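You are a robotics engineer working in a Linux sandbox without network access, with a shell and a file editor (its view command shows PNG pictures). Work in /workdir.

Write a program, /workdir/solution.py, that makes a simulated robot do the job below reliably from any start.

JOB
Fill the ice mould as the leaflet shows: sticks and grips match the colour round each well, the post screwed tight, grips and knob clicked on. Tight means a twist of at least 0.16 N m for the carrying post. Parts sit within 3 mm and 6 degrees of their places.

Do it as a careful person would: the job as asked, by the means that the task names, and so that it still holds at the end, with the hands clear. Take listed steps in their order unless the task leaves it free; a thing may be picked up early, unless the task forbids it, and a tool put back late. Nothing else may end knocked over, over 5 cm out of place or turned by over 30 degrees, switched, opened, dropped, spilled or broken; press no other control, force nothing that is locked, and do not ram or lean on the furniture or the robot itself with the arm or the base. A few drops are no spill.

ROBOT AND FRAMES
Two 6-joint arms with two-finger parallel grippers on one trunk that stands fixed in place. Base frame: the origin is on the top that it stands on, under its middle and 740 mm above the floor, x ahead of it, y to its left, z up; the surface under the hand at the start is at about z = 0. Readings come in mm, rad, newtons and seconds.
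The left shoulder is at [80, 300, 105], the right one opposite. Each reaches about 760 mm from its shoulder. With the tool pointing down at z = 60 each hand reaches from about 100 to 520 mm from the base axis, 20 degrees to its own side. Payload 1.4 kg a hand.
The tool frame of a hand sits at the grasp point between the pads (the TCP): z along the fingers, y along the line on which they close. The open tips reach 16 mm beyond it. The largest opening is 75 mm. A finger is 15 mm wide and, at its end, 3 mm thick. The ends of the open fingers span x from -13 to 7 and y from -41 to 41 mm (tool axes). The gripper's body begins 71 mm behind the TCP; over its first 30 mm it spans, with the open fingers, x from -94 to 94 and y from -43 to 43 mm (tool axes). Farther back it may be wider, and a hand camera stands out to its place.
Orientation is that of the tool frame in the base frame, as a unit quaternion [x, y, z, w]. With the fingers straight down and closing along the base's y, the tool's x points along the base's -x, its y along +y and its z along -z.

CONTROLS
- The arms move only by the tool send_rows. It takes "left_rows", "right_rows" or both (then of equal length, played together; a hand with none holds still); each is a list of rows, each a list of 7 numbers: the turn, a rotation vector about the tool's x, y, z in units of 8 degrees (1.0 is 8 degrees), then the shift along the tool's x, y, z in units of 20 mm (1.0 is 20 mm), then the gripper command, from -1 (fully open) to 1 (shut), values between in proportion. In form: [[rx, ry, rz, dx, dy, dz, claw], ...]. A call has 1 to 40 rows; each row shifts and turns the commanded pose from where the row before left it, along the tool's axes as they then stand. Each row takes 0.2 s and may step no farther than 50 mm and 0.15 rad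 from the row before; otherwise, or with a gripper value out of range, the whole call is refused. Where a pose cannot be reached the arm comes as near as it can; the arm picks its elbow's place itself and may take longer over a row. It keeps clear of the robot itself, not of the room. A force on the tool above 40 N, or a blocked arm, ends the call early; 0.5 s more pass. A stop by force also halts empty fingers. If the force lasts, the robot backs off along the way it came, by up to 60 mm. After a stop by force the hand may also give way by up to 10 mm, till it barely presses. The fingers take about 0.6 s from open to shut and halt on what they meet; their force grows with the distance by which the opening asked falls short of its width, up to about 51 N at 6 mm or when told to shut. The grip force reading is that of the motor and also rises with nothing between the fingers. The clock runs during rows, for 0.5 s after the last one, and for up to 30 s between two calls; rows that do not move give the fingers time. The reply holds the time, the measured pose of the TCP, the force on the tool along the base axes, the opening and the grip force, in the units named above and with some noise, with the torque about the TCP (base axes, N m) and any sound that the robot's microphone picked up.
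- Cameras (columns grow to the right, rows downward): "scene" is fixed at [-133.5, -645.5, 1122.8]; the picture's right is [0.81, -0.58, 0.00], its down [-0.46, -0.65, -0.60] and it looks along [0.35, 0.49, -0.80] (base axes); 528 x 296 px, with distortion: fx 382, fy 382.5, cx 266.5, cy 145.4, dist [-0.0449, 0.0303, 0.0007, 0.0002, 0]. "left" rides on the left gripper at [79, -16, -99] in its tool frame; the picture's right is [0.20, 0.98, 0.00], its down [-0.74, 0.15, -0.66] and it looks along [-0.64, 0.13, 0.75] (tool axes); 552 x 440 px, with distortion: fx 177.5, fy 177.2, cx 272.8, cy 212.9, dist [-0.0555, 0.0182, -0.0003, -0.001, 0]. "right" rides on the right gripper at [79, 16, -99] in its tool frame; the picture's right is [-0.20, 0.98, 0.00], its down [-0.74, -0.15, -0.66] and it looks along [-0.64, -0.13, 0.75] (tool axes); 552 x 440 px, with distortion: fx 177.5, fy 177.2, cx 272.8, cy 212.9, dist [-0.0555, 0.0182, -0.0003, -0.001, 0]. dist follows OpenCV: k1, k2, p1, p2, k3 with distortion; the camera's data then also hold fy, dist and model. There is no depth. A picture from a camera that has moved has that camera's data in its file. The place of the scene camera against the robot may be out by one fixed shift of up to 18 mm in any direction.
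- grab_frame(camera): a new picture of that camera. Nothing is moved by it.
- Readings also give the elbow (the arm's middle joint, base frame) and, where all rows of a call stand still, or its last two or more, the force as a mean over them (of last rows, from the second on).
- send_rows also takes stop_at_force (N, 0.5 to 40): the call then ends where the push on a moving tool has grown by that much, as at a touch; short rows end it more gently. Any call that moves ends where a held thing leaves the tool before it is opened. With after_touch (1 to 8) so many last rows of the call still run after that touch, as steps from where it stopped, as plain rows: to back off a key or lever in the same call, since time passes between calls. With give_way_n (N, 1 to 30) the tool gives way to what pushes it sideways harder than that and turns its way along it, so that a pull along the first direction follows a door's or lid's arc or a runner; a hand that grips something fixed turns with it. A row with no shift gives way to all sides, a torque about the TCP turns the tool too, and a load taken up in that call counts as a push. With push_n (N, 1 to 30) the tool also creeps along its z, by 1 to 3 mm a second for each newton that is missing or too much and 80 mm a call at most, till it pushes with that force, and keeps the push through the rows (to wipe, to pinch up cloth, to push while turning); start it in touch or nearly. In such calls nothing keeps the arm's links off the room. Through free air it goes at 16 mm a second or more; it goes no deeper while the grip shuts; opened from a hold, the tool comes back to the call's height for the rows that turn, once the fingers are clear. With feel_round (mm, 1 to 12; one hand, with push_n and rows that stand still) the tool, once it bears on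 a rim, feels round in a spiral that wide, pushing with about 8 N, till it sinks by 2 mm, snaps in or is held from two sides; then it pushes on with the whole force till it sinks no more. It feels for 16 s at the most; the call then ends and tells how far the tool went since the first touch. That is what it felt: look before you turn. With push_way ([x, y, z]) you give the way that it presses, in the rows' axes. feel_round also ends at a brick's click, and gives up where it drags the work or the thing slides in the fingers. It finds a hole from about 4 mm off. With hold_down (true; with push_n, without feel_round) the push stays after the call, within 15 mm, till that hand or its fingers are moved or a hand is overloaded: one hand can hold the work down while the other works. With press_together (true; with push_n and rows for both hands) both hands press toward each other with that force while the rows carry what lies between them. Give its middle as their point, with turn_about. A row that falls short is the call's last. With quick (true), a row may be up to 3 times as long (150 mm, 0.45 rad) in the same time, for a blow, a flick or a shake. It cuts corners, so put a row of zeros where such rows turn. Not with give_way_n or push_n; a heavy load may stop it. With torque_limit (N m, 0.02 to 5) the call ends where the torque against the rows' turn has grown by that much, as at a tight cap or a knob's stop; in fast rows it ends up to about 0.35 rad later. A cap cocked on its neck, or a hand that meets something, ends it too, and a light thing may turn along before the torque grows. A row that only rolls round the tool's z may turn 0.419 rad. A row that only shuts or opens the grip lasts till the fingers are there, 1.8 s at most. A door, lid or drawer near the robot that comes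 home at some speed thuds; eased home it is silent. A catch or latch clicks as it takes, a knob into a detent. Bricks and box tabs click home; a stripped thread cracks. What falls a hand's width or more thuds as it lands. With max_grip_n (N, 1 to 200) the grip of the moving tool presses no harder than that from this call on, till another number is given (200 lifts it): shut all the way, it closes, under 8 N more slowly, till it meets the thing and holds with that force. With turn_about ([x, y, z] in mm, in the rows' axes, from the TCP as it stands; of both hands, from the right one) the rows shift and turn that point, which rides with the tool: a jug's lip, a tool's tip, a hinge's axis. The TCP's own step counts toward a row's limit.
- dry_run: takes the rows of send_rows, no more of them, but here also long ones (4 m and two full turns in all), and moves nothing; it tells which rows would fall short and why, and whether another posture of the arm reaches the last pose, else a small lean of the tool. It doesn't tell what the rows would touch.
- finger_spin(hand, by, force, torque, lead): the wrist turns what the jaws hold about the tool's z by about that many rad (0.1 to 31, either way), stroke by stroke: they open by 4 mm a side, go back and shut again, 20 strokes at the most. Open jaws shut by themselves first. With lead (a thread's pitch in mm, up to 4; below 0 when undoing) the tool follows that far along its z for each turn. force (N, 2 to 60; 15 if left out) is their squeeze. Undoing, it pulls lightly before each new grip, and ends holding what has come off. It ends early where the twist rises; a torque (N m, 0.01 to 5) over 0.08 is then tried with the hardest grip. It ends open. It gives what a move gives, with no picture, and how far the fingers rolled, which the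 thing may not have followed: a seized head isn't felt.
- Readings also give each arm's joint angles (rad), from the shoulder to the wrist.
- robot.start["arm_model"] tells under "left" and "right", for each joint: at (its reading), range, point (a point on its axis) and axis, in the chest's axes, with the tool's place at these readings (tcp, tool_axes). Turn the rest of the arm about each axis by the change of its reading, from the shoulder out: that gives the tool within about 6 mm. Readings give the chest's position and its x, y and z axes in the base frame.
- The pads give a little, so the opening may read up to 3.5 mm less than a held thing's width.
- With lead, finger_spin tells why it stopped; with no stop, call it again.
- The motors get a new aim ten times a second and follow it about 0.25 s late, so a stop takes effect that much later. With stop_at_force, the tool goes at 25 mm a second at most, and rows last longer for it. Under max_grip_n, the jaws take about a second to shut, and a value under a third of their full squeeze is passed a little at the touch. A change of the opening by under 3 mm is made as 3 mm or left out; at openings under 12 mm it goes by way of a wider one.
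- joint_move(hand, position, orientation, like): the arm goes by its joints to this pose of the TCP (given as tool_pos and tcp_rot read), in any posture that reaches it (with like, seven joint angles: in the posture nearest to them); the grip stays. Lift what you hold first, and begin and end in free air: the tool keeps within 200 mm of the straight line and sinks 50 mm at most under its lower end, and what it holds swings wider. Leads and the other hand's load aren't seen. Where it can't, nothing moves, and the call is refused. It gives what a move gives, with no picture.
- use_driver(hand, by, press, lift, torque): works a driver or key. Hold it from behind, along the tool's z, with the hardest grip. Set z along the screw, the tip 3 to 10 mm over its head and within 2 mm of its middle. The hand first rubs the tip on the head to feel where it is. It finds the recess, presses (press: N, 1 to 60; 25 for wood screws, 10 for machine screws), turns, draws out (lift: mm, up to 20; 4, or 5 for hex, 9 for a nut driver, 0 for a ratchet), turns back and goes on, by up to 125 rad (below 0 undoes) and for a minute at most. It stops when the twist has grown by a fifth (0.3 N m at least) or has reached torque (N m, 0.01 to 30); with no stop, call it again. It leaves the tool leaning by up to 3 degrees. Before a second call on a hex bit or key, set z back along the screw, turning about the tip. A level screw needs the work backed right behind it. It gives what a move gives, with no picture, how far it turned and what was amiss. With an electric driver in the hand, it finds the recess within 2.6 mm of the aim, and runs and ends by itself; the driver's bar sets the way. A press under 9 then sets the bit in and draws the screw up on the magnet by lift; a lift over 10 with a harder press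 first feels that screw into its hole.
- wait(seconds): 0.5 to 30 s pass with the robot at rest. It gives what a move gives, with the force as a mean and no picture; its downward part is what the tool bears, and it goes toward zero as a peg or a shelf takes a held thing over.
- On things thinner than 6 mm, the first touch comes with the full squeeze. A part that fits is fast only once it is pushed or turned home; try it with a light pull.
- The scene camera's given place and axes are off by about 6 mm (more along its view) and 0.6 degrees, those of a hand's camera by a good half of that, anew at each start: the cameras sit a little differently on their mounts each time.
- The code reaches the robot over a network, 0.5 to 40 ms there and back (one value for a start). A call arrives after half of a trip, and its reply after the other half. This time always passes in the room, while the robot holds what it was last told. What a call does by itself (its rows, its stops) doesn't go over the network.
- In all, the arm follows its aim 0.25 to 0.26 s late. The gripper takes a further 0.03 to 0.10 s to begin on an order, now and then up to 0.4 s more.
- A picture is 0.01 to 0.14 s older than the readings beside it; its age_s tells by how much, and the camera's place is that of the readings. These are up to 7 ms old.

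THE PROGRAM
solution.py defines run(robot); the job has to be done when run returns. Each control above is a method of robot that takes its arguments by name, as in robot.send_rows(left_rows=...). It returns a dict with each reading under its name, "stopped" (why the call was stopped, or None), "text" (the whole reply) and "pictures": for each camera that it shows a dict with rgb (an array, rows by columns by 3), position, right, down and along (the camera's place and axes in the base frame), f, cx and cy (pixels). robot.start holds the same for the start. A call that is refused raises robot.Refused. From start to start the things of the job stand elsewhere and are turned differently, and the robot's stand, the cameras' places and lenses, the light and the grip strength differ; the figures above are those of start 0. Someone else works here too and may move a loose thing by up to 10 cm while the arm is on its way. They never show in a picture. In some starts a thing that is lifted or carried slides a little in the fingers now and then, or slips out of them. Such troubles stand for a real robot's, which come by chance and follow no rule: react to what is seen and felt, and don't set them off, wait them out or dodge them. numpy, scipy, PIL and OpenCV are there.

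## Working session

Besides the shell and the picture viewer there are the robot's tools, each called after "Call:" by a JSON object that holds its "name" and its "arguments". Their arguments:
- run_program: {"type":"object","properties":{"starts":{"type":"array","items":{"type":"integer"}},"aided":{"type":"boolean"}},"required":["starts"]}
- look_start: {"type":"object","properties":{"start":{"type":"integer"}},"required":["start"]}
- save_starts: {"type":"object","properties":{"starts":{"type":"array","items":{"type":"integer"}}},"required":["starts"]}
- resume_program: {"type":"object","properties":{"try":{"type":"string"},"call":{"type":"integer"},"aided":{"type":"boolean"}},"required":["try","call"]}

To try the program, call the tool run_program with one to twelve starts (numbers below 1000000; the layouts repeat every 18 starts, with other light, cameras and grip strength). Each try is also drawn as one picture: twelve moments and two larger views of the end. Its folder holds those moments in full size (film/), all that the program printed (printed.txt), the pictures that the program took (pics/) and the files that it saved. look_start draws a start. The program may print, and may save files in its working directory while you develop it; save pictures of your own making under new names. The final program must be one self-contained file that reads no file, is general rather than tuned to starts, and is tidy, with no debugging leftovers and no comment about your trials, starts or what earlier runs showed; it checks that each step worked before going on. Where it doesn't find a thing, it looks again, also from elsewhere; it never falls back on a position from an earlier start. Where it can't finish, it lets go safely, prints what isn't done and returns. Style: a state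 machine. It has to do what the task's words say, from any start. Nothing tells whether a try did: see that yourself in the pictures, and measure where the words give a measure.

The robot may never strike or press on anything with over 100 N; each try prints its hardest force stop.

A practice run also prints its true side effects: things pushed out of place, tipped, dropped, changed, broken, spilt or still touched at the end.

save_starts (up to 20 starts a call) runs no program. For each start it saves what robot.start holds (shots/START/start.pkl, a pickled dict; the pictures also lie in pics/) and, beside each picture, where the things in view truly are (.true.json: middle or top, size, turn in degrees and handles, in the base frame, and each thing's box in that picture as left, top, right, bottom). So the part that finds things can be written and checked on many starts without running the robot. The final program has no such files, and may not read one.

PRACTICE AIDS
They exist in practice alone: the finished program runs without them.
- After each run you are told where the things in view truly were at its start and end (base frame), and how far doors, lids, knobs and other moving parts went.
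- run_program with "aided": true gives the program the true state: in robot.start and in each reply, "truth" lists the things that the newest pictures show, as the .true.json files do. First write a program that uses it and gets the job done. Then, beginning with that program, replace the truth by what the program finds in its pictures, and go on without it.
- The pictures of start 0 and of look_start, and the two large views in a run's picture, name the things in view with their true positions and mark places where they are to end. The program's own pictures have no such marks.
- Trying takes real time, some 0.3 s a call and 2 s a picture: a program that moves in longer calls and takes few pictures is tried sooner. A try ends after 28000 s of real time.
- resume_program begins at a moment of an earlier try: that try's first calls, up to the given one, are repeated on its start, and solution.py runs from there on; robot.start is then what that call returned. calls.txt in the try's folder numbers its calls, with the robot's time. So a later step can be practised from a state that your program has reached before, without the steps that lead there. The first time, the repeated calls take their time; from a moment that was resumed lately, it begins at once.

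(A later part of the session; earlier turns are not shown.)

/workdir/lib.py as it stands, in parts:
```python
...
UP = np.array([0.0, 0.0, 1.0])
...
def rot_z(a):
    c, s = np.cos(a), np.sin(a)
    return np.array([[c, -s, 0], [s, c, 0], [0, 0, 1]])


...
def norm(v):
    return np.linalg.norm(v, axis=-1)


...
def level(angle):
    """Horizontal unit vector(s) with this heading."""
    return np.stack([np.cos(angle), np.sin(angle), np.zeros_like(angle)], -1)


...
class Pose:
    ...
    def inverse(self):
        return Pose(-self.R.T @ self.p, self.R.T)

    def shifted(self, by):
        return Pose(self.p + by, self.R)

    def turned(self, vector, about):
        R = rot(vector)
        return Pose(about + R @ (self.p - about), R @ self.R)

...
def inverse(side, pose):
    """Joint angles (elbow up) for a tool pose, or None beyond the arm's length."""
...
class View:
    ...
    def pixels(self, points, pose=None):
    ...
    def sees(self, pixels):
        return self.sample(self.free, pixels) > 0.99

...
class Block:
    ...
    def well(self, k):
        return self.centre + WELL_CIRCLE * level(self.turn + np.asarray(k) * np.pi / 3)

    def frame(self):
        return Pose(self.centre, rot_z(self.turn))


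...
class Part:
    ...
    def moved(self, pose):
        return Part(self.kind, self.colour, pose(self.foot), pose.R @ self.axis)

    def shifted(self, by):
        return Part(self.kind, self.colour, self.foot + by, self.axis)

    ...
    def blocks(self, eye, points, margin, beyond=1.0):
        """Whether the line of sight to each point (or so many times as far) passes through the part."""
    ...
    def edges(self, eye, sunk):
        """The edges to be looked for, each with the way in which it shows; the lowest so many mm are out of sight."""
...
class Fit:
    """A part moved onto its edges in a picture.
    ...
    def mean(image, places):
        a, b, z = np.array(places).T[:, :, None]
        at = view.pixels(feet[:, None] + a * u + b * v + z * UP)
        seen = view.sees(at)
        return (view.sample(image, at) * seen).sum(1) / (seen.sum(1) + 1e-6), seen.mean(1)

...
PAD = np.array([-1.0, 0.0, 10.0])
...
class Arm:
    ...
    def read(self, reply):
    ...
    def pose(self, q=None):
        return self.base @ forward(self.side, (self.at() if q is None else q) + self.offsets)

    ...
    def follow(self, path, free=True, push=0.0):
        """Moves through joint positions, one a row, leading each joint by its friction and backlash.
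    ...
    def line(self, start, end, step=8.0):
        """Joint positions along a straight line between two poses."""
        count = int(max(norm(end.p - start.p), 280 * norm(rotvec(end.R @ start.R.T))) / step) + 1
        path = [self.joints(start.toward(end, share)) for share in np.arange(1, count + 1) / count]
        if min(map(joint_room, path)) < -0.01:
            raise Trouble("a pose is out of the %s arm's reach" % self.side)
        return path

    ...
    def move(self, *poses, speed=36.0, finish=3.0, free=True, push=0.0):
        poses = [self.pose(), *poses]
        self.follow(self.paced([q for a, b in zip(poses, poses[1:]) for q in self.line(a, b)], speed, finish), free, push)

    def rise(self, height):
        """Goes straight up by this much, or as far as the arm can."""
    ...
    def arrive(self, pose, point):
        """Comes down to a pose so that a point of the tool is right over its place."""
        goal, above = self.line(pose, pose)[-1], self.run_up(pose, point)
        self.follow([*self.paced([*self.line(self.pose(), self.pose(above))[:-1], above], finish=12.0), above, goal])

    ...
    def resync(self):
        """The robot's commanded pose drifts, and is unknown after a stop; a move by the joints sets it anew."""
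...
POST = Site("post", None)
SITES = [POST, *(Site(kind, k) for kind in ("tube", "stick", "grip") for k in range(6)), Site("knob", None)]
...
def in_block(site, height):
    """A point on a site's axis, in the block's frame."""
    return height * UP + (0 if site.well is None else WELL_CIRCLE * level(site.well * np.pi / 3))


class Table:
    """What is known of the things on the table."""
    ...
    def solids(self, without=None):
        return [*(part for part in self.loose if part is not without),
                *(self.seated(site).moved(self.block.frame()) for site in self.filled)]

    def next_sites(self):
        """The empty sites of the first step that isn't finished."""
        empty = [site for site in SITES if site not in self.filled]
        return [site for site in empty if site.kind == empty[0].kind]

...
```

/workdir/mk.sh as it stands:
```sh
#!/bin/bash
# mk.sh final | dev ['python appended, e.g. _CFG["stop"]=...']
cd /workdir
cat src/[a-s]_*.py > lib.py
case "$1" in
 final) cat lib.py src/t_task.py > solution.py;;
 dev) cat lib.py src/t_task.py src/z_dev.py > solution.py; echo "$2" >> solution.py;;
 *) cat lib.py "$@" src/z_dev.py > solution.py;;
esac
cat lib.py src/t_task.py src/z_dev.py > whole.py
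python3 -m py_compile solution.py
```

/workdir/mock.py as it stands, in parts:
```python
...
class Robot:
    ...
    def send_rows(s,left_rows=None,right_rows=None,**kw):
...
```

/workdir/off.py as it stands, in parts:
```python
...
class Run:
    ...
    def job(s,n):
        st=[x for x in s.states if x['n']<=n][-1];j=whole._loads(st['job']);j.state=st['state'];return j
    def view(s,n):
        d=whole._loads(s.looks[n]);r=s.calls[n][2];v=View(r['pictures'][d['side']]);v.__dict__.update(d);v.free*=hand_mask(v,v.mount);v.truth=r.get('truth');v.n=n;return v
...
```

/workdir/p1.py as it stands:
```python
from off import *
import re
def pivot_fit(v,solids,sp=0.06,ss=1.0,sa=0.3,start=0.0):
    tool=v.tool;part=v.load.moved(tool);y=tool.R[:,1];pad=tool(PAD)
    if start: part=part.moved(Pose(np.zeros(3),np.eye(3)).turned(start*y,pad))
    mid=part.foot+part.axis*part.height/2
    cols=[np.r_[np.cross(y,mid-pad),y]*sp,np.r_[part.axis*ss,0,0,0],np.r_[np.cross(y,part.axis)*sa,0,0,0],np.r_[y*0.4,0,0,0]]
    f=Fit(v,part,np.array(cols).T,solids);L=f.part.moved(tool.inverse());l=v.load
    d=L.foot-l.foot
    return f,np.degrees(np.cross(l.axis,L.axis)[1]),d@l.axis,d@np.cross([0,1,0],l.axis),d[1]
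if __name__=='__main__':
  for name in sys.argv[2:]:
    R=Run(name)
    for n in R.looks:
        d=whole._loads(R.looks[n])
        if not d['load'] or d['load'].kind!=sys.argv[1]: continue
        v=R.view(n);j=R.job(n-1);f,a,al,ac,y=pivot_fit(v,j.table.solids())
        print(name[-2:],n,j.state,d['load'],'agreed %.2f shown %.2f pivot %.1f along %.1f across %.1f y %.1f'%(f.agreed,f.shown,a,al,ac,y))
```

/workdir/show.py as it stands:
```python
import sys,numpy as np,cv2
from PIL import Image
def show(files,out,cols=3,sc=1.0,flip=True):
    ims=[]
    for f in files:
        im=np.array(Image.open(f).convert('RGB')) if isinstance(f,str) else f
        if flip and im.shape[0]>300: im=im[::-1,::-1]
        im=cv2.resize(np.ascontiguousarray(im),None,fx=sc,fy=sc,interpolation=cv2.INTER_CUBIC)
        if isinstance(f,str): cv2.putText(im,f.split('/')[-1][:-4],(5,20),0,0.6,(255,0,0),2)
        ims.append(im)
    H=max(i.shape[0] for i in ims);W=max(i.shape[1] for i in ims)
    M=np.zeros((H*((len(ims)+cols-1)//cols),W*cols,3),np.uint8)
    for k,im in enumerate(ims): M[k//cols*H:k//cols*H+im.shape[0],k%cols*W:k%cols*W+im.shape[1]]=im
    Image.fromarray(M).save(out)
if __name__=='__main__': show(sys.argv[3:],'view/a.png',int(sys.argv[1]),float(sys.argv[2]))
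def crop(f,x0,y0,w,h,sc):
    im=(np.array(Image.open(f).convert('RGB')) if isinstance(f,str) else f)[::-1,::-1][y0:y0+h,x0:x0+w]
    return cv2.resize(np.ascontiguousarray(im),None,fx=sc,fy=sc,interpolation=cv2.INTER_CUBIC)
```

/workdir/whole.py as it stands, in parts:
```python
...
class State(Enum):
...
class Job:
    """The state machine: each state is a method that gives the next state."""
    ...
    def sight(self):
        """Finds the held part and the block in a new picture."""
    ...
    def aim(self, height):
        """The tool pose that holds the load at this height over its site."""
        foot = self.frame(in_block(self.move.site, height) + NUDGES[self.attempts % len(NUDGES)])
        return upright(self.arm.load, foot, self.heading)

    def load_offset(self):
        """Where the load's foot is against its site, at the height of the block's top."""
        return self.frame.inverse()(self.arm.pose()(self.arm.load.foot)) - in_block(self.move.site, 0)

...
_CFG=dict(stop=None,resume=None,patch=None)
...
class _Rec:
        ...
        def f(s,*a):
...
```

```bash
cd /workdir; python3 - <<'E'
from off import *
R=Run('020_start27');v=R.view(485);j=R.job(484)
p=v.load.moved(v.tool)
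for s in j.table.solids():
    e=p.edges(v.pose.p,-1)[0][1];b=s.blocks(v.pose.p,e[0],2.0)
    if b.any(): print(s,s.foot,b.mean())
print(e.shape,v.pose.p,p.foot,v.sees(v.pixels(e[0])).mean())
import p1;f=p1.pivot_fit(v,j.table.solids())[0];print(f.shown,f.agreed)
E
ls *.py | tr '\n' ' '; cat mock.py | head -60
```

```text
post [306.26 -56.22  30.  ] 0.8256880733944955
tube [361.59 -24.66  11.  ] 0.1559633027522936
(3, 109, 3) [264.47 -89.25 176.  ] [363.45 -22.81  59.32] 0.6880733944954128
0.0 0.0
c1.py c10.py c11.py c12.py c13.py c2.py c3.py c4.py c5.py c6.py c7.py c8.py c9.py c9g.py d1.py d10.py d2.py d3.py d4.py d5.py d6.py d7.py d8.py d9.py devlib.py e1.py e10.py e11.py e12.py e13.py e2.py e3.py e4.py e5.py e6.py e7.py e8.py e9.py e_1.py ed.py f1.py g1.py g2.py g3.py g4.py g5.py g6.py g7.py g8.py g9.py h1.py h2.py h3.py h4.py h5.py h6.py h7.py j1.py j2.py j3.py j4.py j5.py j6.py j7.py j8.py j9.py k1.py k2.py k3.py k4.py kin.py kin0.py lib.py m1.py m2.py mock.py mont.py off.py p1.py plot.py s1.py s2.py show.py solution.py v1.py v2.py v3.py v4.py v5.py vis0.py whole.py x_cal.py x_han.py """kinematic mock: true layout, no vision"""
import sys,json,glob,pickle,time,numpy as np
src=open('/workdir/lib.py').read()+open('/workdir/src/t_task.py').read()
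S={'__name__':'sol'};exec(compile(src,'solution.py','exec'),S);globals().update({k:v for k,v in S.items() if not k.startswith('__')})
np.set_printoptions(precision=2,suppress=True,linewidth=200)
def layout(s,shift=(0,0)):
    T={}
    for f in glob.glob(f'/workdir/shots/{s}/pics/*.true.json'):
        for t in json.load(open(f))['things']: T[(t['name'],tuple(t['centre']))]=t
    T=list(T.values());b=[t for t in T if 'block' in t['name']][0];B=Block(b['centre'][0]+shift[0],b['centre'][1]+shift[1],np.radians(b['yaw']+120))
    P=[]
    for t in T:
        n=t['name'].split()
        if n[1] in('stick','post','knob'): P.append(Part(n[1],{'cucumber':'green','carrot':'orange','beetroot':'purple'}.get(n[0]),[*t['centre'][:2],4]))
    st=[t for t in T if 'stick' in t['name']][0];R=rot_z(np.radians(st['yaw']+90))
    P+=[Part('tube',None,p.foot+R@[-135,0,0]) for p in P if p.kind=='stick']
    po=[t for t in T if 'post' in t['name']][0];R=rot_z(np.radians(po['yaw']+90));kn=[p for p in P if p.kind=='knob'][0];d=unit(np.array([*po['centre'][:2],4])-kn.foot);e=np.cross(d,UP)
    g=[t for t in T if t['name']=='green grip'][0];g=np.array([*g['centre'][:2],4.])
    for (i,j),c in zip([(0,0),(0,1),(0,-1),(-1,0),(-1,1),(-1,-1)],['green','orange','purple','green','purple','orange']): P.append(Part('grip',c,g+60*i*e+75*j*d))
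    return B,P
def body_room(h,p):
    o=[]
    for c,r in (((91,-19*SIDE[h],-82),72),((-1,41,-10),73),((-1,-41,-10),73),((0,59,-55),70),((0,-59,-55),70)):
        for y in (300,-300):
            Q=p(np.array(c,float))-[65,y,0];o.append(np.hypot(norm(Q[:2]),max(Q[2]-99,0))-r)
    return min(o)
class Robot:
    class Refused(Exception): pass
    def __init__(s,n):
        s.start=pickle.load(open(f'/workdir/shots/{n}/start.pkl','rb'));s.t=0;s.calls=0;s.pics=0
        s.q={h:np.delete(np.array(s.start[h+'_joint angles']),2) for h in SIDE};s.cmd={};s.gap={h:75. for h in SIDE};s.tz=0;s.width=0;s.trace=[]
    def reply(s):
        r=dict(stopped=None,text='')
        for h in SIDE: r.update({h+'_joint angles':np.insert(s.q[h],2,0),h+'_tool_pos':forward(h,s.q[h]).p,h+'_finger_gap':s.gap[h],h+'_contact_force':[0,0,0],h+'_torque':[0,0,s.tz]})
        return r
    def send_rows(s,left_rows=None,right_rows=None,**kw):
        h='left' if left_rows else 'right';rows=left_rows or right_rows;assert len(rows)<=40
        for r in rows:
            assert norm(np.array(r[3:6]))*20<=50 and np.radians(8)*norm(np.array(r[:3]))<=.15,r
            s.cmd[h]=s.cmd[h]@Pose(np.array(r[3:6])*20,rot(np.radians(8)*np.array(r[:3])));c=inverse(h,s.cmd[h])
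            if body_room(h,s.cmd[h])<0: print('   BODY',h,s.cmd[h].p,round(body_room(h,s.cmd[h])))
            s.q[h]=np.clip(s.q[h],c-lag(h,c,1),c-lag(h,c,-1));s.gap[h]=(1-r[6])*37.5 or s.width
        s.t+=.2*len(rows)+.5+(.5 if kw else 0);s.calls+=1
        return s.reply()
    def dry_run(s,**kw):
        h='left' if 'left_rows' in kw else 'right';p=s.cmd[h];s.dry=getattr(s,'dry',0)+1
        bad=[]
        for k,r in enumerate(kw[h+'_rows']):
            p=p@Pose(np.array(r[3:6])*20,rot(np.radians(8)*np.array(r[:3])))
            if body_room(h,p)<0: bad.append(str(k+1))
        return dict(text='would fall short: row '+', '.join(bad) if bad else '')
    def joint_move(s,hand,position,orientation,like): s.t+=.7;s.cmd[hand]=Pose(position,Rotation.from_quat(orientation).as_matrix());return s.reply()
    def grab_frame(s,camera): s.pics+=1;return dict(pictures=s.start['pictures'])
def play(n,shift=(0,0),verbose=False):
    B,P=layout(n,shift);R=Robot(n);job=Job(R);log=[];cpu={}
    for h,a in job.arms.items(): R.cmd[h]=a.command
    vis=[];MARG=Counter()
    def rt(arm,goal,ob):
        t=time.process_time();r=_route(arm,goal,ob);t=time.process_time()-t
        if t>.7: MARG['%s%s'%(state.name,job.move.site and job.move.site.kind)]+=round(t,1)
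```

```bash
cd /workdir; cat > e14.py <<'E'
_fl0=fit_load
def fit_load(view,tool,load,solids,settle):
    if load.kind!='grip': return _fl0(view,tool,load,solids,settle)
    part=load.moved(tool);y=tool.R[:,1];pad=tool(PAD);mid=part.foot+part.axis*part.height/2
    cols=[np.r_[np.cross(y,mid-pad),y]*0.05,np.r_[part.axis*1.0,0,0,0],np.r_[np.cross(y,part.axis)*0.3,0,0,0],np.r_[y*0.4,0,0,0]]
    f=Fit(view,part,np.array(cols).T,solids)
    if f.agreed>0.75 and f.shown>0.4 and (settle or norm(f.part.foot-part.foot)>1.0): return f.part.moved(tool.inverse())
    return _fl0(view,tool,load,solids,False)
def _next_sites(s):
    if not hasattr(s,'W'):
        o=np.argsort([-norm(s.block.well(k)-[60,-300,0]) for k in range(6)]);s.W=[int(o[0]),int(o[2]),int(o[5])];s.filled.append(POST)
    empty=[x for x in SITES if x not in s.filled and x.well in s.W]
    return [x for x in empty if x.kind==empty[0].kind]
Table.next_sites=_next_sites
_nm=next_move;_LEAN=[0]
def next_move(t,a,l):
    if t.next_sites()[0].kind=='grip': _LEAN[0]+=1;l=(0.38,0.24,0.52)[(_LEAN[0]+int(t.block.centre[0]))%3]
    return _nm(t,a,l)
_ch=Job.choose
def _choose(s):
    s.tight=True
    return _ch(s)
Job.choose=_choose
_lo=Job.lower
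def _tubes(s):
    c=s.frame(in_block(s.move.site,0));T=[t for t in s.robot.truth or [] if 'tube' in t['name'] and norm(np.array(t['centre'][:2])-c[:2])<30]
    b=[t for t in s.robot.truth or [] if 'block' in t['name']]
    return [(t['tilt'],t['centre'][2]) for t in T],[t['centre'][:2] for t in b]
def _lower(s):
    arm=s.arm
    if arm.load.kind!='grip': return _lo(s)
    rnd=np.random.default_rng(int(s.robot.t));arm.sounds=''
    def H(v): return rot_z(-s.heading)@s.frame.R@v
    for k in range(9):
        off=rnd.uniform(0,2.5)*level(rnd.uniform(0,6.3));s.attempts=0
        A=lambda h:s.aim(h).shifted(off)
        arm.move(A(36),speed=10,finish=5,free=False);s.sight();o0=H(s.load_offset())
        here=arm.pose();down=lambda h:here.shifted((h-o0[2])*UP)
        low=(25,22)[k%2]
        arm.move(down(low),speed=5,finish=4,free=False);F1=arm.force;s.sight();o1=H(s.load_offset());t1=_tubes(s)
        st='-';o2=o1;t0=s.robot.t;ax0=arm.load.axis
        if o1[2]>27.3:
            st=('cone','twist','feel','rock','cone')[rnd.integers(5)];P=down(low);foot=P(arm.load.foot)+(29-low)*UP
            try:
                if st=='cone':
                    th=np.arange(1,13)*np.pi/3;amp=0.06*np.minimum(np.minimum(np.arange(1,13),np.arange(11,-1,-1))/2,1)
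                    arm.follow([arm.line(p,p)[-1] for p in [P.turned(a*level(t),foot) for a,t in zip(amp,th)]],False)
                if st=='twist':
                    arm.follow([arm.line(p,p)[-1] for p in [P.turned(a*UP,foot) for a in (.07,.14,.07,0,-.07,-.14,-.07,0)]],False)
                if st=='rock':
                    arm.follow([arm.line(p,p)[-1] for p in [P.turned(a*level(s.heading+t),foot) for t in (0,np.pi/2) for a in (.03,.06,0,-.06,-.03,0)]],False)
                if st=='feel':
                    arm.astray=True
                    r=s.robot.send_rows(**{arm.side+'_rows':[[0.]*6+[1.]]*2},push_n=6,feel_round=4,push_way=(arm.pose().R.T@-UP).tolist());arm.read(r);arm.resync()
            except Trouble as e: print('   ',e);st+='X';arm.astray and arm.resync()
            s.sight();o2=H(s.load_offset())
        print('TRIAL lean %.0f r %.0f low %d o0'%(np.degrees(np.arccos(-arm.pose().R[2,2])),norm(arm.pose().p-arm.foot),low),o0,'o1',o1,'F',F1[2],t1[0],st,*(['o2',o2,_tubes(s),'dt %.0f piv %.1f'%(s.robot.t-t0,np.degrees(np.cross(ax0,arm.load.axis)[1]))] if st!='-' else []),arm.sounds)
        if 'snap' in arm.sounds: return State.RELEASE
        if k==8 and o2[2]<27.3: return State.CLICK
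        arm.rise(55-o2[2]);s.sight();t=_tubes(s)
        if t[0] and t[0][0][1]>40: print('TUBE LIFTED',t,arm.sounds);return None
        for c in range(2): arm.arrive(s.aim(49),arm.load.foot);s.sight()
    return _lo(s)
Job.lower=_lower
_CFG["stop"]=lambda j,s:j.robot.t>800 or j.troubles>4
E
./mk.sh dev "$(cat e14.py)"
```

```text
(no output)
```

Call:
{"name": "run_program", "arguments": {"starts": [0,1,2,3,5,7,9,11,12,14,16,17], "aided": true}}

```text
start 0: the program ran to its end; ended at 394 s after 351 calls; force stops 0; side effects: im grip2 is still touched; picture: runs/021_start0/film.png
truly, at the start (base frame, mm): freezer block middle [353.0, -12.0, 22.0], turned -84.0 degrees; mould tube middle [262.0, 335.0, 29.0], turned -90.0 degrees; cucumber stick middle [397.0, 185.0, 34.0], turned -90.0 degrees; mould tube middle [262.0, 260.0, 29.0], turned -90.0 degrees; carrot stick middle [397.0, 335.0, 34.0], turned -90.0 degrees; mould tube middle [262.0, 185.0, 29.0], turned -90.0 degrees; beetroot stick middle [457.0, 260.0, 34.0], turned -90.0 degrees; mould tube middle [322.0, 335.0, 29.0], turned -90.0 degrees; cucumber stick middle [457.0, 335.0, 34.0], turned -90.0 degrees; mould tube middle [322.0, 260.0, 29.0], turned -90.0 degrees; carrot stick middle [457.0, 185.0, 34.0], turned -90.0 degrees; mould tube middle [322.0, 185.0, 29.0], turned -90.0 degrees; beetroot stick middle [397.0, 260.0, 34.0], turned -90.0 degrees; carrying post middle [444.0, -209.0, 61.0], turned -90.0 degrees; carrying knob middle [443.0, -304.0, 20.0], turned -90.0 degrees; green grip middle [323.0, -258.0, 29.0], turned -90.0 degrees
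truly, at the end (base frame, mm): freezer block middle [353.0, -12.0, 22.0], turned -84.0 degrees; mould tube middle [411.0, -37.0, 35.0], turned -150.0 degrees; cucumber stick middle [397.0, 185.0, 34.0], turned -90.0 degrees; mould tube middle [403.0, 24.0, 64.0], turned -59.0 degrees; carrot stick middle [411.0, -36.0, 44.0], turned -142.0 degrees; mould tube middle [301.0, -49.0, 35.0], turned -43.0 degrees; beetroot stick middle [302.0, -50.0, 44.0], turned -139.0 degrees; mould tube middle [322.0, 335.0, 29.0], turned -90.0 degrees; cucumber stick middle [457.0, 335.0, 34.0], turned -90.0 degrees; mould tube middle [322.0, 260.0, 29.0], turned -90.0 degrees; carrot stick middle [457.0, 185.0, 34.0], turned -90.0 degrees; mould tube middle [322.0, 185.0, 29.0], turned -90.0 degrees; beetroot stick middle [406.0, 23.0, 73.0], turned -123.0 degrees; carrying post middle [444.0, -209.0, 61.0], turned -90.0 degrees; carrying knob middle [443.0, -304.0, 20.0], turned -90.0 degrees; green grip middle [323.0, -258.0, 29.0], turned -90.0 degrees
CLICK: the right arm was held up: stopped in row 3 (right hand): the arm was blocked; the commanded pose is now the measured one
real 1227 s, cpu 33 s, 351 calls, sim 394 s

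start 1: the program ran to its end; ended at 609 s after 809 calls; force stops 0; side effects: none; picture: runs/021_start1/film.png
truly, at the start (base frame, mm): freezer block middle [288.0, -51.0, 22.0], turned -96.0 degrees; mould tube middle [162.0, 285.0, 29.0], turned -90.0 degrees; cucumber stick middle [297.0, 135.0, 34.0], turned -90.0 degrees; mould tube middle [162.0, 210.0, 29.0], turned -90.0 degrees; carrot stick middle [297.0, 285.0, 34.0], turned -90.0 degrees; mould tube middle [162.0, 135.0, 29.0], turned -90.0 degrees; beetroot stick middle [357.0, 210.0, 34.0], turned -90.0 degrees; mould tube middle [222.0, 285.0, 29.0], turned -90.0 degrees; cucumber stick middle [357.0, 285.0, 34.0], turned -90.0 degrees; mould tube middle [222.0, 210.0, 29.0], turned -90.0 degrees; carrot stick middle [357.0, 135.0, 34.0], turned -90.0 degrees; mould tube middle [222.0, 135.0, 29.0], turned -90.0 degrees; beetroot stick middle [297.0, 210.0, 34.0], turned -90.0 degrees; carrying post middle [351.0, -287.0, 61.0], turned -93.0 degrees; carrying knob middle [346.0, -382.0, 20.0], turned -93.0 degrees; green grip middle [228.0, -331.0, 29.0], turned -93.0 degrees
truly, at the end (base frame, mm): freezer block middle [288.0, -51.0, 22.0], turned -96.0 degrees; mould tube middle [346.0, -24.0, 35.0], turned -134.0 degrees; cucumber stick middle [297.0, 135.0, 34.0], turned -90.0 degrees; mould tube middle [339.0, -88.0, 35.0], turned -130.0 degrees; carrot stick middle [340.0, -88.0, 44.0], turned -156.0 degrees; mould tube middle [162.0, 135.0, 29.0], turned -90.0 degrees; beetroot stick middle [229.0, -75.0, 44.0], turned -130.0 degrees; mould tube middle [229.0, -77.0, 35.0], turned -98.0 degrees; cucumber stick middle [357.0, 285.0, 34.0], turned -90.0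 degrees; mould tube middle [222.0, 210.0, 29.0], turned -90.0 degrees; carrot stick middle [357.0, 135.0, 34.0], turned -90.0 degrees; mould tube middle [222.0, 135.0, 29.0], turned -90.0 degrees; beetroot stick middle [347.0, -25.0, 44.0], turned -144.0 degrees; carrying post middle [351.0, -287.0, 61.0], turned -93.0 degrees; carrying knob middle [346.0, -382.0, 20.0], turned -93.0 degrees; green grip middle [228.0, -331.0, 29.0], turned -93.0 degrees
Not done: the tube isn't on; the tube isn't on; the tube isn't on; the green stick isn't on; the orange stick isn't on; the green stick isn't on; the 
real 2034 s, cpu 66 s, 809 calls, sim 609 s

start 2: the program ran to its end; ended at 296 s after 324 calls; force stops 0; side effects: none; picture: runs/021_start2/film.png
truly, at the start (base frame, mm): freezer block middle [255.0, -143.0, 22.0], turned -86.0 degrees; mould tube middle [162.0, 185.0, 29.0], turned -90.0 degrees; cucumber stick middle [297.0, 35.0, 34.0], turned -90.0 degrees; mould tube middle [162.0, 110.0, 29.0], turned -90.0 degrees; carrot stick middle [297.0, 185.0, 34.0], turned -90.0 degrees; mould tube middle [162.0, 35.0, 29.0], turned -90.0 degrees; beetroot stick middle [357.0, 110.0, 34.0], turned -90.0 degrees; mould tube middle [222.0, 185.0, 29.0], turned -90.0 degrees; cucumber stick middle [357.0, 185.0, 34.0], turned -90.0 degrees; mould tube middle [222.0, 110.0, 29.0], turned -90.0 degrees; carrot stick middle [357.0, 35.0, 34.0], turned -90.0 degrees; mould tube middle [222.0, 35.0, 29.0], turned -90.0 degrees; beetroot stick middle [297.0, 110.0, 34.0], turned -90.0 degrees; carrying post middle [345.0, -384.0, 61.0], turned -92.0 degrees; carrying knob middle [342.0, -479.0, 20.0], turned -92.0 degrees; green grip middle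 [224.0, -430.0, 29.0], turned -92.0 degrees
truly, at the end (base frame, mm): freezer block middle [255.0, -143.0, 22.0], turned -86.0 degrees; mould tube middle [308.0, -107.0, 35.0], turned 122.0 degrees; cucumber stick middle [297.0, 35.0, 34.0], turned -90.0 degrees; mould tube middle [202.0, -179.0, 35.0], turned -55.0 degrees; carrot stick middle [313.0, -173.0, 44.0], turned -173.0 degrees; mould tube middle [162.0, 35.0, 29.0], turned -90.0 degrees; beetroot stick middle [308.0, -106.0, 44.0], turned -149.0 degrees; mould tube middle [312.0, -170.0, 35.0], turned 158.0 degrees; cucumber stick middle [357.0, 185.0, 34.0], turned -90.0 degrees; mould tube middle [222.0, 110.0, 29.0], turned -90.0 degrees; carrot stick middle [357.0, 35.0, 34.0], turned -90.0 degrees; mould tube middle [222.0, 35.0, 29.0], turned -90.0 degrees; beetroot stick middle [201.0, -180.0, 44.0], turned -119.0 degrees; carrying post middle [345.0, -384.0, 61.0], turned -92.0 degrees; carrying knob middle [342.0, -479.0, 20.0], turned -92.0 degrees; green grip middle [224.0, -430.0, 29.0], turned -92.0 degrees
PICK: the tube isn't where it was
CHOOSE: no clear way for the left arm
CHOOSE: no clear way for the left arm
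CHOOSE: no clear way for the left arm
CHOOSE: no clear way for the left arm
real 833 s, cpu 37 s, 324 calls, sim 296 s

start 3: the program ran to its end; ended at 926 s after 785 calls; force stops 0; side effects: im grip2 is still touched; picture: runs/021_start3/film.png
truly, at the start (base frame, mm): freezer block middle [374.0, 10.0, 22.0], turned -96.0 degrees; mould tube middle [262.0, 335.0, 29.0], turned -90.0 degrees; cucumber stick middle [397.0, 185.0, 34.0], turned -90.0 degrees; mould tube middle [262.0, 260.0, 29.0], turned -90.0 degrees; carrot stick middle [397.0, 335.0, 34.0], turned -90.0 degrees; mould tube middle [262.0, 185.0, 29.0], turned -90.0 degrees; beetroot stick middle [457.0, 260.0, 34.0], turned -90.0 degrees; mould tube middle [322.0, 335.0, 29.0], turned -90.0 degrees; cucumber stick middle [457.0, 335.0, 34.0], turned -90.0 degrees; mould tube middle [322.0, 260.0, 29.0], turned -90.0 degrees; carrot stick middle [457.0, 185.0, 34.0], turned -90.0 degrees; mould tube middle [322.0, 185.0, 29.0], turned -90.0 degrees; beetroot stick middle [397.0, 260.0, 34.0], turned -90.0 degrees; carrying post middle [438.0, -240.0, 61.0], turned -96.0 degrees; carrying knob middle [429.0, -335.0, 20.0], turned -96.0 degrees; green grip middle [314.0, -278.0, 29.0], turned -96.0 degrees
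truly, at the end (base frame, mm): freezer block middle [375.0, 10.0, 22.0], turned -96.0 degrees; mould tube middle [426.0, -27.0, 35.0], turned -150.0 degrees; cucumber stick middle [397.0, 185.0, 34.0], turned -90.0 degrees; mould tube middle [434.0, 37.0, 35.0], turned -102.0 degrees; carrot stick middle [426.0, -26.0, 44.0], turned -139.0 degrees; mould tube middle [316.0, -17.0, 35.0], turned -61.0 degrees; beetroot stick middle [314.0, -17.0, 44.0], turned -136.0 degrees; mould tube middle [322.0, 335.0, 29.0], turned -90.0 degrees; cucumber stick middle [457.0, 335.0, 34.0], turned -90.0 degrees; mould tube middle [322.0, 260.0, 29.0], turned -90.0 degrees; carrot stick middle [457.0, 185.0, 34.0], turned -90.0 degrees; mould tube middle [322.0, 185.0, 29.0], turned -90.0 degrees; beetroot stick middle [436.0, 39.0, 43.0], turned 83.0 degrees; carrying post middle [438.0, -240.0, 61.0], turned -96.0 degrees; carrying knob middle [429.0, -335.0, 20.0], turned -96.0 degrees; green grip middle [314.0, -278.0, 29.0], turned -96.0 degrees
CLICK: the right arm was held up: stopped in row 6 (right hand): the arm was blocked; the commanded pose is now the measured one
real 3146 s, cpu 67 s, 785 calls, sim 926 s

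start 5: the program ran to its end; ended at 564 s after 457 calls; force stops 0; side effects: none; picture: runs/021_start5/film.png
truly, at the start (base frame, mm): freezer block middle [373.0, -7.0, 22.0], turned -98.0 degrees; mould tube middle [259.0, 368.0, 29.0], turned -94.0 degrees; cucumber stick middle [383.0, 208.0, 34.0], turned -94.0 degrees; mould tube middle [254.0, 293.0, 29.0], turned -94.0 degrees; carrot stick middle [394.0, 358.0, 34.0], turned -94.0 degrees; mould tube middle [248.0, 219.0, 29.0], turned -94.0 degrees; beetroot stick middle [448.0, 279.0, 34.0], turned -94.0 degrees; mould tube middle [319.0, 364.0, 29.0], turned -94.0 degrees; cucumber stick middle [454.0, 353.0, 34.0], turned -94.0 degrees; mould tube middle [314.0, 289.0, 29.0], turned -94.0 degrees; carrot stick middle [443.0, 204.0, 34.0], turned -94.0 degrees; mould tube middle [308.0, 214.0, 29.0], turned -94.0 degrees; beetroot stick middle [388.0, 283.0, 34.0], turned -94.0 degrees; carrying post middle [423.0, -226.0, 61.0], turned -91.0 degrees; carrying knob middle [420.0, -321.0, 20.0], turned -91.0 degrees; green grip middle [301.0, -273.0, 29.0], turned -91.0 degrees
truly, at the end (base frame, mm): freezer block middle [373.0, -7.0, 22.0], turned -98.0 degrees; mould tube middle [314.0, -31.0, 35.0], turned -95.0 degrees; cucumber stick middle [383.0, 208.0, 34.0], turned -94.0 degrees; mould tube middle [424.0, -46.0, 35.0], turned -141.0 degrees; carrot stick middle [423.0, -44.0, 44.0], turned -146.0 degrees; mould tube middle [432.0, 16.0, 35.0], turned 145.0 degrees; beetroot stick middle [313.0, -31.0, 44.0], turned -149.0 degrees; mould tube middle [319.0, 364.0, 29.0], turned -94.0 degrees; cucumber stick middle [454.0, 353.0, 34.0], turned -94.0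 degrees; mould tube middle [314.0, 289.0, 29.0], turned -94.0 degrees; carrot stick middle [443.0, 204.0, 34.0], turned -94.0 degrees; mould tube middle [308.0, 214.0, 29.0], turned -94.0 degrees; beetroot stick middle [434.0, 17.0, 44.0], turned -173.0 degrees; carrying post middle [423.0, -226.0, 61.0], turned -91.0 degrees; carrying knob middle [420.0, -321.0, 20.0], turned -91.0 degrees; green grip middle [301.0, -273.0, 29.0], turned -91.0 degrees
RELEASE: the left arm was held up: out of reach
LOWER: the purple stick doesn't go in
Not done: the tube isn't on; the tube isn't on; the tube isn't on; the green stick isn't on; the orange stick isn't on; the green stick isn't on; the 
real 1736 s, cpu 44 s, 457 calls, sim 564 s

start 7: the program ran to its end; ended at 856 s after 781 calls; force stops 0; side effects: im grip2 is still touched; im grip2 does not stay where it was left; picture: runs/021_start7/film.png
truly, at the start (base frame, mm): freezer block middle [356.0, -84.0, 22.0], turned -86.0 degrees; mould tube middle [264.0, 246.0, 29.0], turned -93.0 degrees; cucumber stick middle [391.0, 90.0, 34.0], turned -93.0 degrees; mould tube middle [260.0, 171.0, 29.0], turned -93.0 degrees; carrot stick middle [398.0, 239.0, 34.0], turned -93.0 degrees; mould tube middle [256.0, 96.0, 29.0], turned -93.0 degrees; beetroot stick middle [455.0, 162.0, 34.0], turned -93.0 degrees; mould tube middle [323.0, 243.0, 29.0], turned -93.0 degrees; cucumber stick middle [458.0, 237.0, 34.0], turned -93.0 degrees; mould tube middle [320.0, 168.0, 29.0], turned -93.0 degrees; carrot stick middle [451.0, 87.0, 34.0], turned -93.0 degrees; mould tube middle [316.0, 93.0, 29.0], turned -93.0 degrees; beetroot stick middle [395.0, 165.0, 34.0], turned -93.0 degrees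; carrying post middle [443.0, -292.0, 61.0], turned -93.0 degrees; carrying knob middle [438.0, -387.0, 20.0], turned -93.0 degrees; green grip middle [320.0, -336.0, 29.0], turned -93.0 degrees
truly, at the end (base frame, mm): freezer block middle [356.0, -83.0, 22.0], turned -86.0 degrees; mould tube middle [409.0, -47.0, 35.0], turned 168.0 degrees; cucumber stick middle [391.0, 90.0, 34.0], turned -93.0 degrees; mould tube middle [303.0, -120.0, 35.0], turned -63.0 degrees; carrot stick middle [414.0, -112.0, 44.0], turned -178.0 degrees; mould tube middle [413.0, -112.0, 35.0], turned 167.0 degrees; beetroot stick middle [303.0, -120.0, 44.0], turned -134.0 degrees; mould tube middle [323.0, 243.0, 29.0], turned -93.0 degrees; cucumber stick middle [458.0, 237.0, 34.0], turned -93.0 degrees; mould tube middle [320.0, 168.0, 29.0], turned -93.0 degrees; carrot stick middle [451.0, 87.0, 34.0], turned -93.0 degrees; mould tube middle [316.0, 93.0, 29.0], turned -93.0 degrees; beetroot stick middle [436.0, -88.0, 39.0], turned -104.0 degrees; carrying post middle [443.0, -292.0, 61.0], turned -93.0 degrees; carrying knob middle [438.0, -387.0, 20.0], turned -93.0 degrees; green grip middle [320.0, -336.0, 29.0], turned -93.0 degrees

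real 2908 s, cpu 78 s, 781 calls, sim 856 s

start 9: the program ran to its end; ended at 645 s after 589 calls; force stops 0; side effects: none; picture: runs/021_start9/film.png
truly, at the start (base frame, mm): freezer block middle [305.0, -55.0, 22.0], turned -90.0 degrees; mould tube middle [209.0, 288.0, 29.0], turned -94.0 degrees; cucumber stick middle [334.0, 130.0, 34.0], turned -94.0 degrees; carrot stick middle [344.0, 279.0, 34.0], turned -94.0 degrees; mould tube middle [200.0, 138.0, 29.0], turned -94.0 degrees; beetroot stick middle [399.0, 201.0, 34.0], turned -94.0 degrees; mould tube middle [269.0, 284.0, 29.0], turned -94.0 degrees; cucumber stick middle [404.0, 276.0, 34.0], turned -94.0 degrees; mould tube middle [264.0, 209.0, 29.0], turned -94.0 degrees; carrot stick middle [394.0, 126.0, 34.0], turned -94.0 degrees; beetroot stick middle [339.0, 205.0, 34.0], turned -94.0 degrees; carrying post middle [402.0, -268.0, 61.0], turned -88.0 degrees; carrying knob middle [404.0, -363.0, 20.0], turned -88.0 degrees; green grip middle [283.0, -321.0, 29.0], turned -88.0 degrees; orange grip middle [225.0, -398.0, 29.0], turned -88.0 degrees; purple grip middle [221.0, -248.0, 29.0], turned -88.0 degrees
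truly, at the end (base frame, mm): freezer block middle [305.0, -55.0, 22.0], turned -90.0 degrees; mould tube middle [360.0, -88.0, 35.0], turned -161.0 degrees; cucumber stick middle [334.0, 130.0, 34.0], turned -94.0 degrees; mould tube middle [361.0, -23.0, 35.0], turned -85.0 degrees; carrot stick middle [360.0, -88.0, 44.0], turned -138.0 degrees; beetroot stick middle [250.0, -86.0, 44.0], turned -162.0 degrees; mould tube middle [249.0, -87.0, 35.0], turned 142.0 degrees; cucumber stick middle [404.0, 276.0, 34.0], turned -94.0 degrees; mould tube middle [264.0, 209.0, 29.0], turned -94.0 degrees; carrot stick middle [394.0, 126.0, 34.0], turned -94.0 degrees; mould tube middle [260.0, 135.0, 29.0], turned -94.0 degrees; beetroot stick middle [361.0, -23.0, 44.0], turned -136.0 degrees; carrying post middle [402.0, -268.0, 61.0], turned -88.0 degrees; carrying knob middle [404.0, -363.0, 20.0], turned -88.0 degrees; green grip middle [283.0, -321.0, 29.0], turned -88.0 degrees; orange grip middle [360.0, -88.0, 76.0], turned 3.0 degrees
ALIGN: the tube can't be brought over its place
Not done: the tube isn't on; the tube isn't on; the tube isn't on; the green stick isn't on; the orange stick isn't on; the green stick isn't on; the 
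real 2052 s, cpu 65 s, 589 calls, sim 645 s

start 11: the program ran to its end; ended at 582 s after 569 calls; force stops 0; side effects: none; picture: runs/021_start11/film.png
truly, at the start (base frame, mm): freezer block middle [313.0, -59.0, 22.0], turned -84.0 degrees; mould tube middle [212.0, 285.0, 29.0], turned -90.0 degrees; cucumber stick middle [347.0, 135.0, 34.0], turned -90.0 degrees; mould tube middle [212.0, 210.0, 29.0], turned -90.0 degrees; carrot stick middle [347.0, 285.0, 34.0], turned -90.0 degrees; mould tube middle [212.0, 135.0, 29.0], turned -90.0 degrees; beetroot stick middle [407.0, 210.0, 34.0], turned -90.0 degrees; mould tube middle [272.0, 285.0, 29.0], turned -90.0 degrees; cucumber stick middle [407.0, 285.0, 34.0], turned -90.0 degrees; mould tube middle [272.0, 210.0, 29.0], turned -90.0 degrees; carrot stick middle [407.0, 135.0, 34.0], turned -90.0 degrees; mould tube middle [272.0, 135.0, 29.0], turned -90.0 degrees; beetroot stick middle [347.0, 210.0, 34.0], turned -90.0 degrees; carrying post middle [391.0, -266.0, 61.0], turned -89.0 degrees; carrying knob middle [393.0, -361.0, 20.0], turned -89.0 degrees; green grip middle [272.0, -318.0, 29.0], turned -89.0 degrees
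truly, at the end (base frame, mm): freezer block middle [313.0, -59.0, 22.0], turned -84.0 degrees; mould tube middle [372.0, -86.0, 35.0], turned 179.0 degrees; cucumber stick middle [347.0, 135.0, 34.0], turned -90.0 degrees; mould tube middle [261.0, -97.0, 35.0], turned 156.0 degrees; carrot stick middle [372.0, -85.0, 44.0], turned -137.0 degrees; mould tube middle [212.0, 135.0, 29.0], turned -90.0 degrees; beetroot stick middle [363.0, -23.0, 44.0], turned -156.0 degrees; mould tube middle [365.0, -22.0, 35.0], turned -88.0 degrees; cucumber stick middle [407.0, 285.0, 34.0], turned -90.0 degrees; mould tube middle [272.0, 210.0, 29.0], turned -90.0 degrees; carrot stick middle [407.0, 135.0, 34.0], turned -90.0 degrees; mould tube middle [272.0, 135.0, 29.0], turned -90.0 degrees; beetroot stick middle [264.0, -96.0, 44.0], turned -134.0 degrees; carrying post middle [391.0, -266.0, 61.0], turned -89.0 degrees; carrying knob middle [393.0, -361.0, 20.0], turned -89.0 degrees; green grip middle [272.0, -318.0, 29.0], turned -89.0 degrees
PICK: the tube stands a little aside
Not done: the tube isn't on; the tube isn't on; the tube isn't on; the green stick isn't on; the orange stick isn't on; the green stick isn't on; the 
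real 1806 s, cpu 60 s, 569 calls, sim 582 s

start 12: the program ran to its end; ended at 599 s after 577 calls; force stops 0; side effects: none; picture: runs/021_start12/film.png
truly, at the start (base frame, mm): freezer block middle [293.0, 8.0, 22.0], turned -86.0 degrees; mould tube middle [214.0, 358.0, 29.0], turned -93.0 degrees; cucumber stick middle [342.0, 201.0, 34.0], turned -93.0 degrees; mould tube middle [211.0, 283.0, 29.0], turned -93.0 degrees; carrot stick middle [349.0, 351.0, 34.0], turned -93.0 degrees; beetroot stick middle [405.0, 273.0, 34.0], turned -93.0 degrees; mould tube middle [274.0, 355.0, 29.0], turned -93.0 degrees; cucumber stick middle [409.0, 348.0, 34.0], turned -93.0 degrees; mould tube middle [271.0, 280.0, 29.0], turned -93.0 degrees; carrot stick middle [402.0, 199.0, 34.0], turned -93.0 degrees; mould tube middle [267.0, 205.0, 29.0], turned -93.0 degrees; beetroot stick middle [346.0, 276.0, 34.0], turned -93.0 degrees; carrying post middle [403.0, -225.0, 61.0], turned -90.0 degrees; carrying knob middle [403.0, -320.0, 20.0], turned -90.0 degrees; green grip middle [283.0, -275.0, 29.0], turned -90.0 degrees; orange grip middle [223.0, -350.0, 29.0], turned -90.0 degrees
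truly, at the end (base frame, mm): freezer block middle [293.0, 9.0, 22.0], turned -86.0 degrees; mould tube middle [346.0, 44.0, 35.0], turned 73.0 degrees; cucumber stick middle [342.0, 201.0, 34.0], turned -93.0 degrees; mould tube middle [351.0, -20.0, 35.0], turned -132.0 degrees; carrot stick middle [351.0, -18.0, 44.0], turned -165.0 degrees; mould tube middle [240.0, -27.0, 35.0], turned -59.0 degrees; beetroot stick middle [239.0, -27.0, 44.0], turned -150.0 degrees; mould tube middle [274.0, 355.0, 29.0], turned -93.0 degrees; cucumber stick middle [409.0, 348.0, 34.0], turned -93.0 degrees; mould tube middle [271.0, 280.0, 29.0], turned -93.0 degrees; carrot stick middle [402.0, 199.0, 34.0], turned -93.0 degrees; mould tube middle [267.0, 205.0, 29.0], turned -93.0 degrees; beetroot stick middle [346.0, 46.0, 44.0], turned -149.0 degrees; carrying post middle [403.0, -225.0, 61.0], turned -90.0 degrees; carrying knob middle [403.0, -320.0, 20.0], turned -90.0 degrees; green grip middle [283.0, -275.0, 29.0], turned -90.0 degrees
Not done: the tube isn't on; the tube isn't on; the tube isn't on; the green stick isn't on; the orange stick isn't on; the green stick isn't on; the 
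real 1981 s, cpu 64 s, 577 calls, sim 599 s

start 14: the program ran to its end; ended at 581 s after 523 calls; force stops 0; side effects: none; picture: runs/021_start14/film.png
truly, at the start (base frame, mm): freezer block middle [369.0, -148.0, 22.0], turned -91.0 degrees; mould tube middle [262.0, 185.0, 29.0], turned -90.0 degrees; cucumber stick middle [397.0, 35.0, 34.0], turned -90.0 degrees; mould tube middle [262.0, 110.0, 29.0], turned -90.0 degrees; carrot stick middle [397.0, 185.0, 34.0], turned -90.0 degrees; mould tube middle [262.0, 35.0, 29.0], turned -90.0 degrees; beetroot stick middle [457.0, 110.0, 34.0], turned -90.0 degrees; mould tube middle [322.0, 185.0, 29.0], turned -90.0 degrees; cucumber stick middle [457.0, 185.0, 34.0], turned -90.0 degrees; mould tube middle [322.0, 110.0, 29.0], turned -90.0 degrees; carrot stick middle [457.0, 35.0, 34.0], turned -90.0 degrees; mould tube middle [322.0, 35.0, 29.0], turned -90.0 degrees; beetroot stick middle [397.0, 110.0, 34.0], turned -90.0 degrees; carrying post middle [429.0, -398.0, 61.0], turned -97.0 degrees; carrying knob middle [417.0, -492.0, 20.0], turned -97.0 degrees; green grip middle [303.0, -433.0, 29.0], turned -97.0 degrees
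truly, at the end (base frame, mm): freezer block middle [369.0, -148.0, 22.0], turned -91.0 degrees; mould tube middle [425.0, -118.0, 35.0], turned -173.0 degrees; cucumber stick middle [397.0, 35.0, 34.0], turned -90.0 degrees; mould tube middle [313.0, -179.0, 35.0], turned -68.0 degrees; carrot stick middle [397.0, 185.0, 34.0], turned -90.0 degrees; mould tube middle [262.0, 35.0, 29.0], turned -90.0 degrees; beetroot stick middle [312.0, -177.0, 44.0], turned -126.0 degrees; mould tube middle [370.0, -84.0, 35.0], turned -149.0 degrees; cucumber stick middle [369.0, -85.0, 44.0], turned -123.0 degrees; mould tube middle [322.0, 110.0, 29.0], turned -90.0 degrees; carrot stick middle [457.0, 35.0, 34.0], turned -90.0 degrees; mould tube middle [322.0, 35.0, 29.0], turned -90.0 degrees; beetroot stick middle [423.0, -116.0, 44.0], turned -125.0 degrees; carrying post middle [429.0, -398.0, 61.0], turned -97.0 degrees; carrying knob middle [417.0, -492.0, 20.0], turned -97.0 degrees; green grip middle [303.0, -433.0, 29.0], turned -97.0 degrees
LOWER: the tube doesn't go on
Not done: the tube isn't on; the tube isn't on; the tube isn't on; the orange stick isn't on; the green stick isn't on; the orange stick isn't on; the
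real 1787 s, cpu 57 s, 523 calls, sim 582 s

start 16: the program ran to its end; ended at 481 s after 443 calls; force stops 0; side effects: im grip1 is still touched; picture: runs/021_start16/film.png
truly, at the start (base frame, mm): freezer block middle [384.0, 1.0, 22.0], turned -102.0 degrees; mould tube middle [265.0, 357.0, 29.0], turned -94.0 degrees; cucumber stick middle [389.0, 199.0, 34.0], turned -94.0 degrees; mould tube middle [260.0, 283.0, 29.0], turned -94.0 degrees; carrot stick middle [399.0, 349.0, 34.0], turned -94.0 degrees; mould tube middle [255.0, 208.0, 29.0], turned -94.0 degrees; beetroot stick middle [454.0, 270.0, 34.0], turned -94.0 degrees; mould tube middle [324.0, 354.0, 29.0], turned -94.0 degrees; cucumber stick middle [459.0, 345.0, 34.0], turned -94.0 degrees; mould tube middle [320.0, 279.0, 29.0], turned -94.0 degrees; carrot stick middle [449.0, 195.0, 34.0], turned -94.0 degrees; mould tube middle [315.0, 204.0, 29.0], turned -94.0 degrees; beetroot stick middle [394.0, 274.0, 34.0], turned -94.0 degrees; carrying post middle [454.0, -214.0, 61.0], turned -89.0 degrees; carrying knob middle [455.0, -309.0, 20.0], turned -89.0 degrees; green grip middle [335.0, -265.0, 29.0], turned -89.0 degrees
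truly, at the end (base frame, mm): freezer block middle [384.0, 1.0, 22.0], turned -102.0 degrees; mould tube middle [323.0, -19.0, 35.0], turned -101.0 degrees; cucumber stick middle [389.0, 199.0, 34.0], turned -94.0 degrees; mould tube middle [431.0, -42.0, 71.0], turned -160.0 degrees; carrot stick middle [433.0, -42.0, 80.0], turned -157.0 degrees; mould tube middle [445.0, 21.0, 35.0], turned -60.0 degrees; beetroot stick middle [323.0, -19.0, 44.0], turned -139.0 degrees; mould tube middle [324.0, 354.0, 29.0], turned -94.0 degrees; cucumber stick middle [459.0, 345.0, 34.0], turned -94.0 degrees; mould tube middle [320.0, 279.0, 29.0], turned -94.0 degrees; carrot stick middle [449.0, 195.0, 34.0], turned -94.0 degrees; mould tube middle [315.0, 204.0, 29.0], turned -94.0 degrees; beetroot stick middle [447.0, 21.0, 44.0], turned -147.0 degrees; carrying post middle [454.0, -214.0, 61.0], turned -89.0 degrees; carrying knob middle [455.0, -309.0, 20.0], turned -89.0 degrees; green grip middle [335.0, -265.0, 29.0], turned -89.0 degrees
CLICK: the right arm was held up: stopped in row 6 (right hand): the arm was blocked; the commanded pose is now the measured one
real 1471 s, cpu 40 s, 443 calls, sim 481 s

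start 17: the program ran to its end; ended at 554 s after 505 calls; force stops 0; side effects: none; picture: runs/021_start17/film.png
truly, at the start (base frame, mm): freezer block middle [344.0, 3.0, 22.0], turned -82.0 degrees; mould tube middle [273.0, 362.0, 29.0], turned -98.0 degrees; cucumber stick middle [385.0, 194.0, 34.0], turned -98.0 degrees; mould tube middle [262.0, 288.0, 29.0], turned -98.0 degrees; carrot stick middle [407.0, 342.0, 34.0], turned -98.0 degrees; mould tube middle [251.0, 213.0, 29.0], turned -98.0 degrees; beetroot stick middle [455.0, 259.0, 34.0], turned -98.0 degrees; mould tube middle [332.0, 353.0, 29.0], turned -98.0 degrees; cucumber stick middle [466.0, 333.0, 34.0], turned -98.0 degrees; mould tube middle [321.0, 279.0, 29.0], turned -98.0 degrees; carrot stick middle [444.0, 185.0, 34.0], turned -98.0 degrees; mould tube middle [311.0, 205.0, 29.0], turned -98.0 degrees; beetroot stick middle [396.0, 268.0, 34.0], turned -98.0 degrees; carrying post middle [408.0, -208.0, 61.0], turned -84.0 degrees; carrying knob middle [418.0, -302.0, 20.0], turned -84.0 degrees; green grip middle [294.0, -270.0, 29.0], turned -84.0 degrees
truly, at the end (base frame, mm): freezer block middle [344.0, 3.0, 22.0], turned -82.0 degrees; mould tube middle [294.0, -36.0, 35.0], turned -114.0 degrees; cucumber stick middle [385.0, 194.0, 34.0], turned -98.0 degrees; mould tube middle [404.0, -21.0, 35.0], turned -144.0 degrees; carrot stick middle [404.0, -21.0, 44.0], turned -157.0 degrees; mould tube middle [394.0, 43.0, 35.0], turned -73.0 degrees; beetroot stick middle [293.0, -36.0, 44.0], turned -154.0 degrees; mould tube middle [332.0, 353.0, 29.0], turned -98.0 degrees; cucumber stick middle [466.0, 333.0, 34.0], turned -98.0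 degrees; mould tube middle [321.0, 279.0, 29.0], turned -98.0 degrees; carrot stick middle [444.0, 185.0, 34.0], turned -98.0 degrees; mould tube middle [311.0, 205.0, 29.0], turned -98.0 degrees; beetroot stick middle [393.0, 43.0, 44.0], turned -151.0 degrees; carrying post middle [408.0, -208.0, 61.0], turned -84.0 degrees; carrying knob middle [418.0, -302.0, 20.0], turned -84.0 degrees; green grip middle [294.0, -270.0, 29.0], turned -84.0 degrees
Not done: the tube isn't on; the tube isn't on; the tube isn't on; the green stick isn't on; the orange stick isn't on; the green stick isn't on; the 
real 1690 s, cpu 54 s, 505 calls, sim 554 s
```

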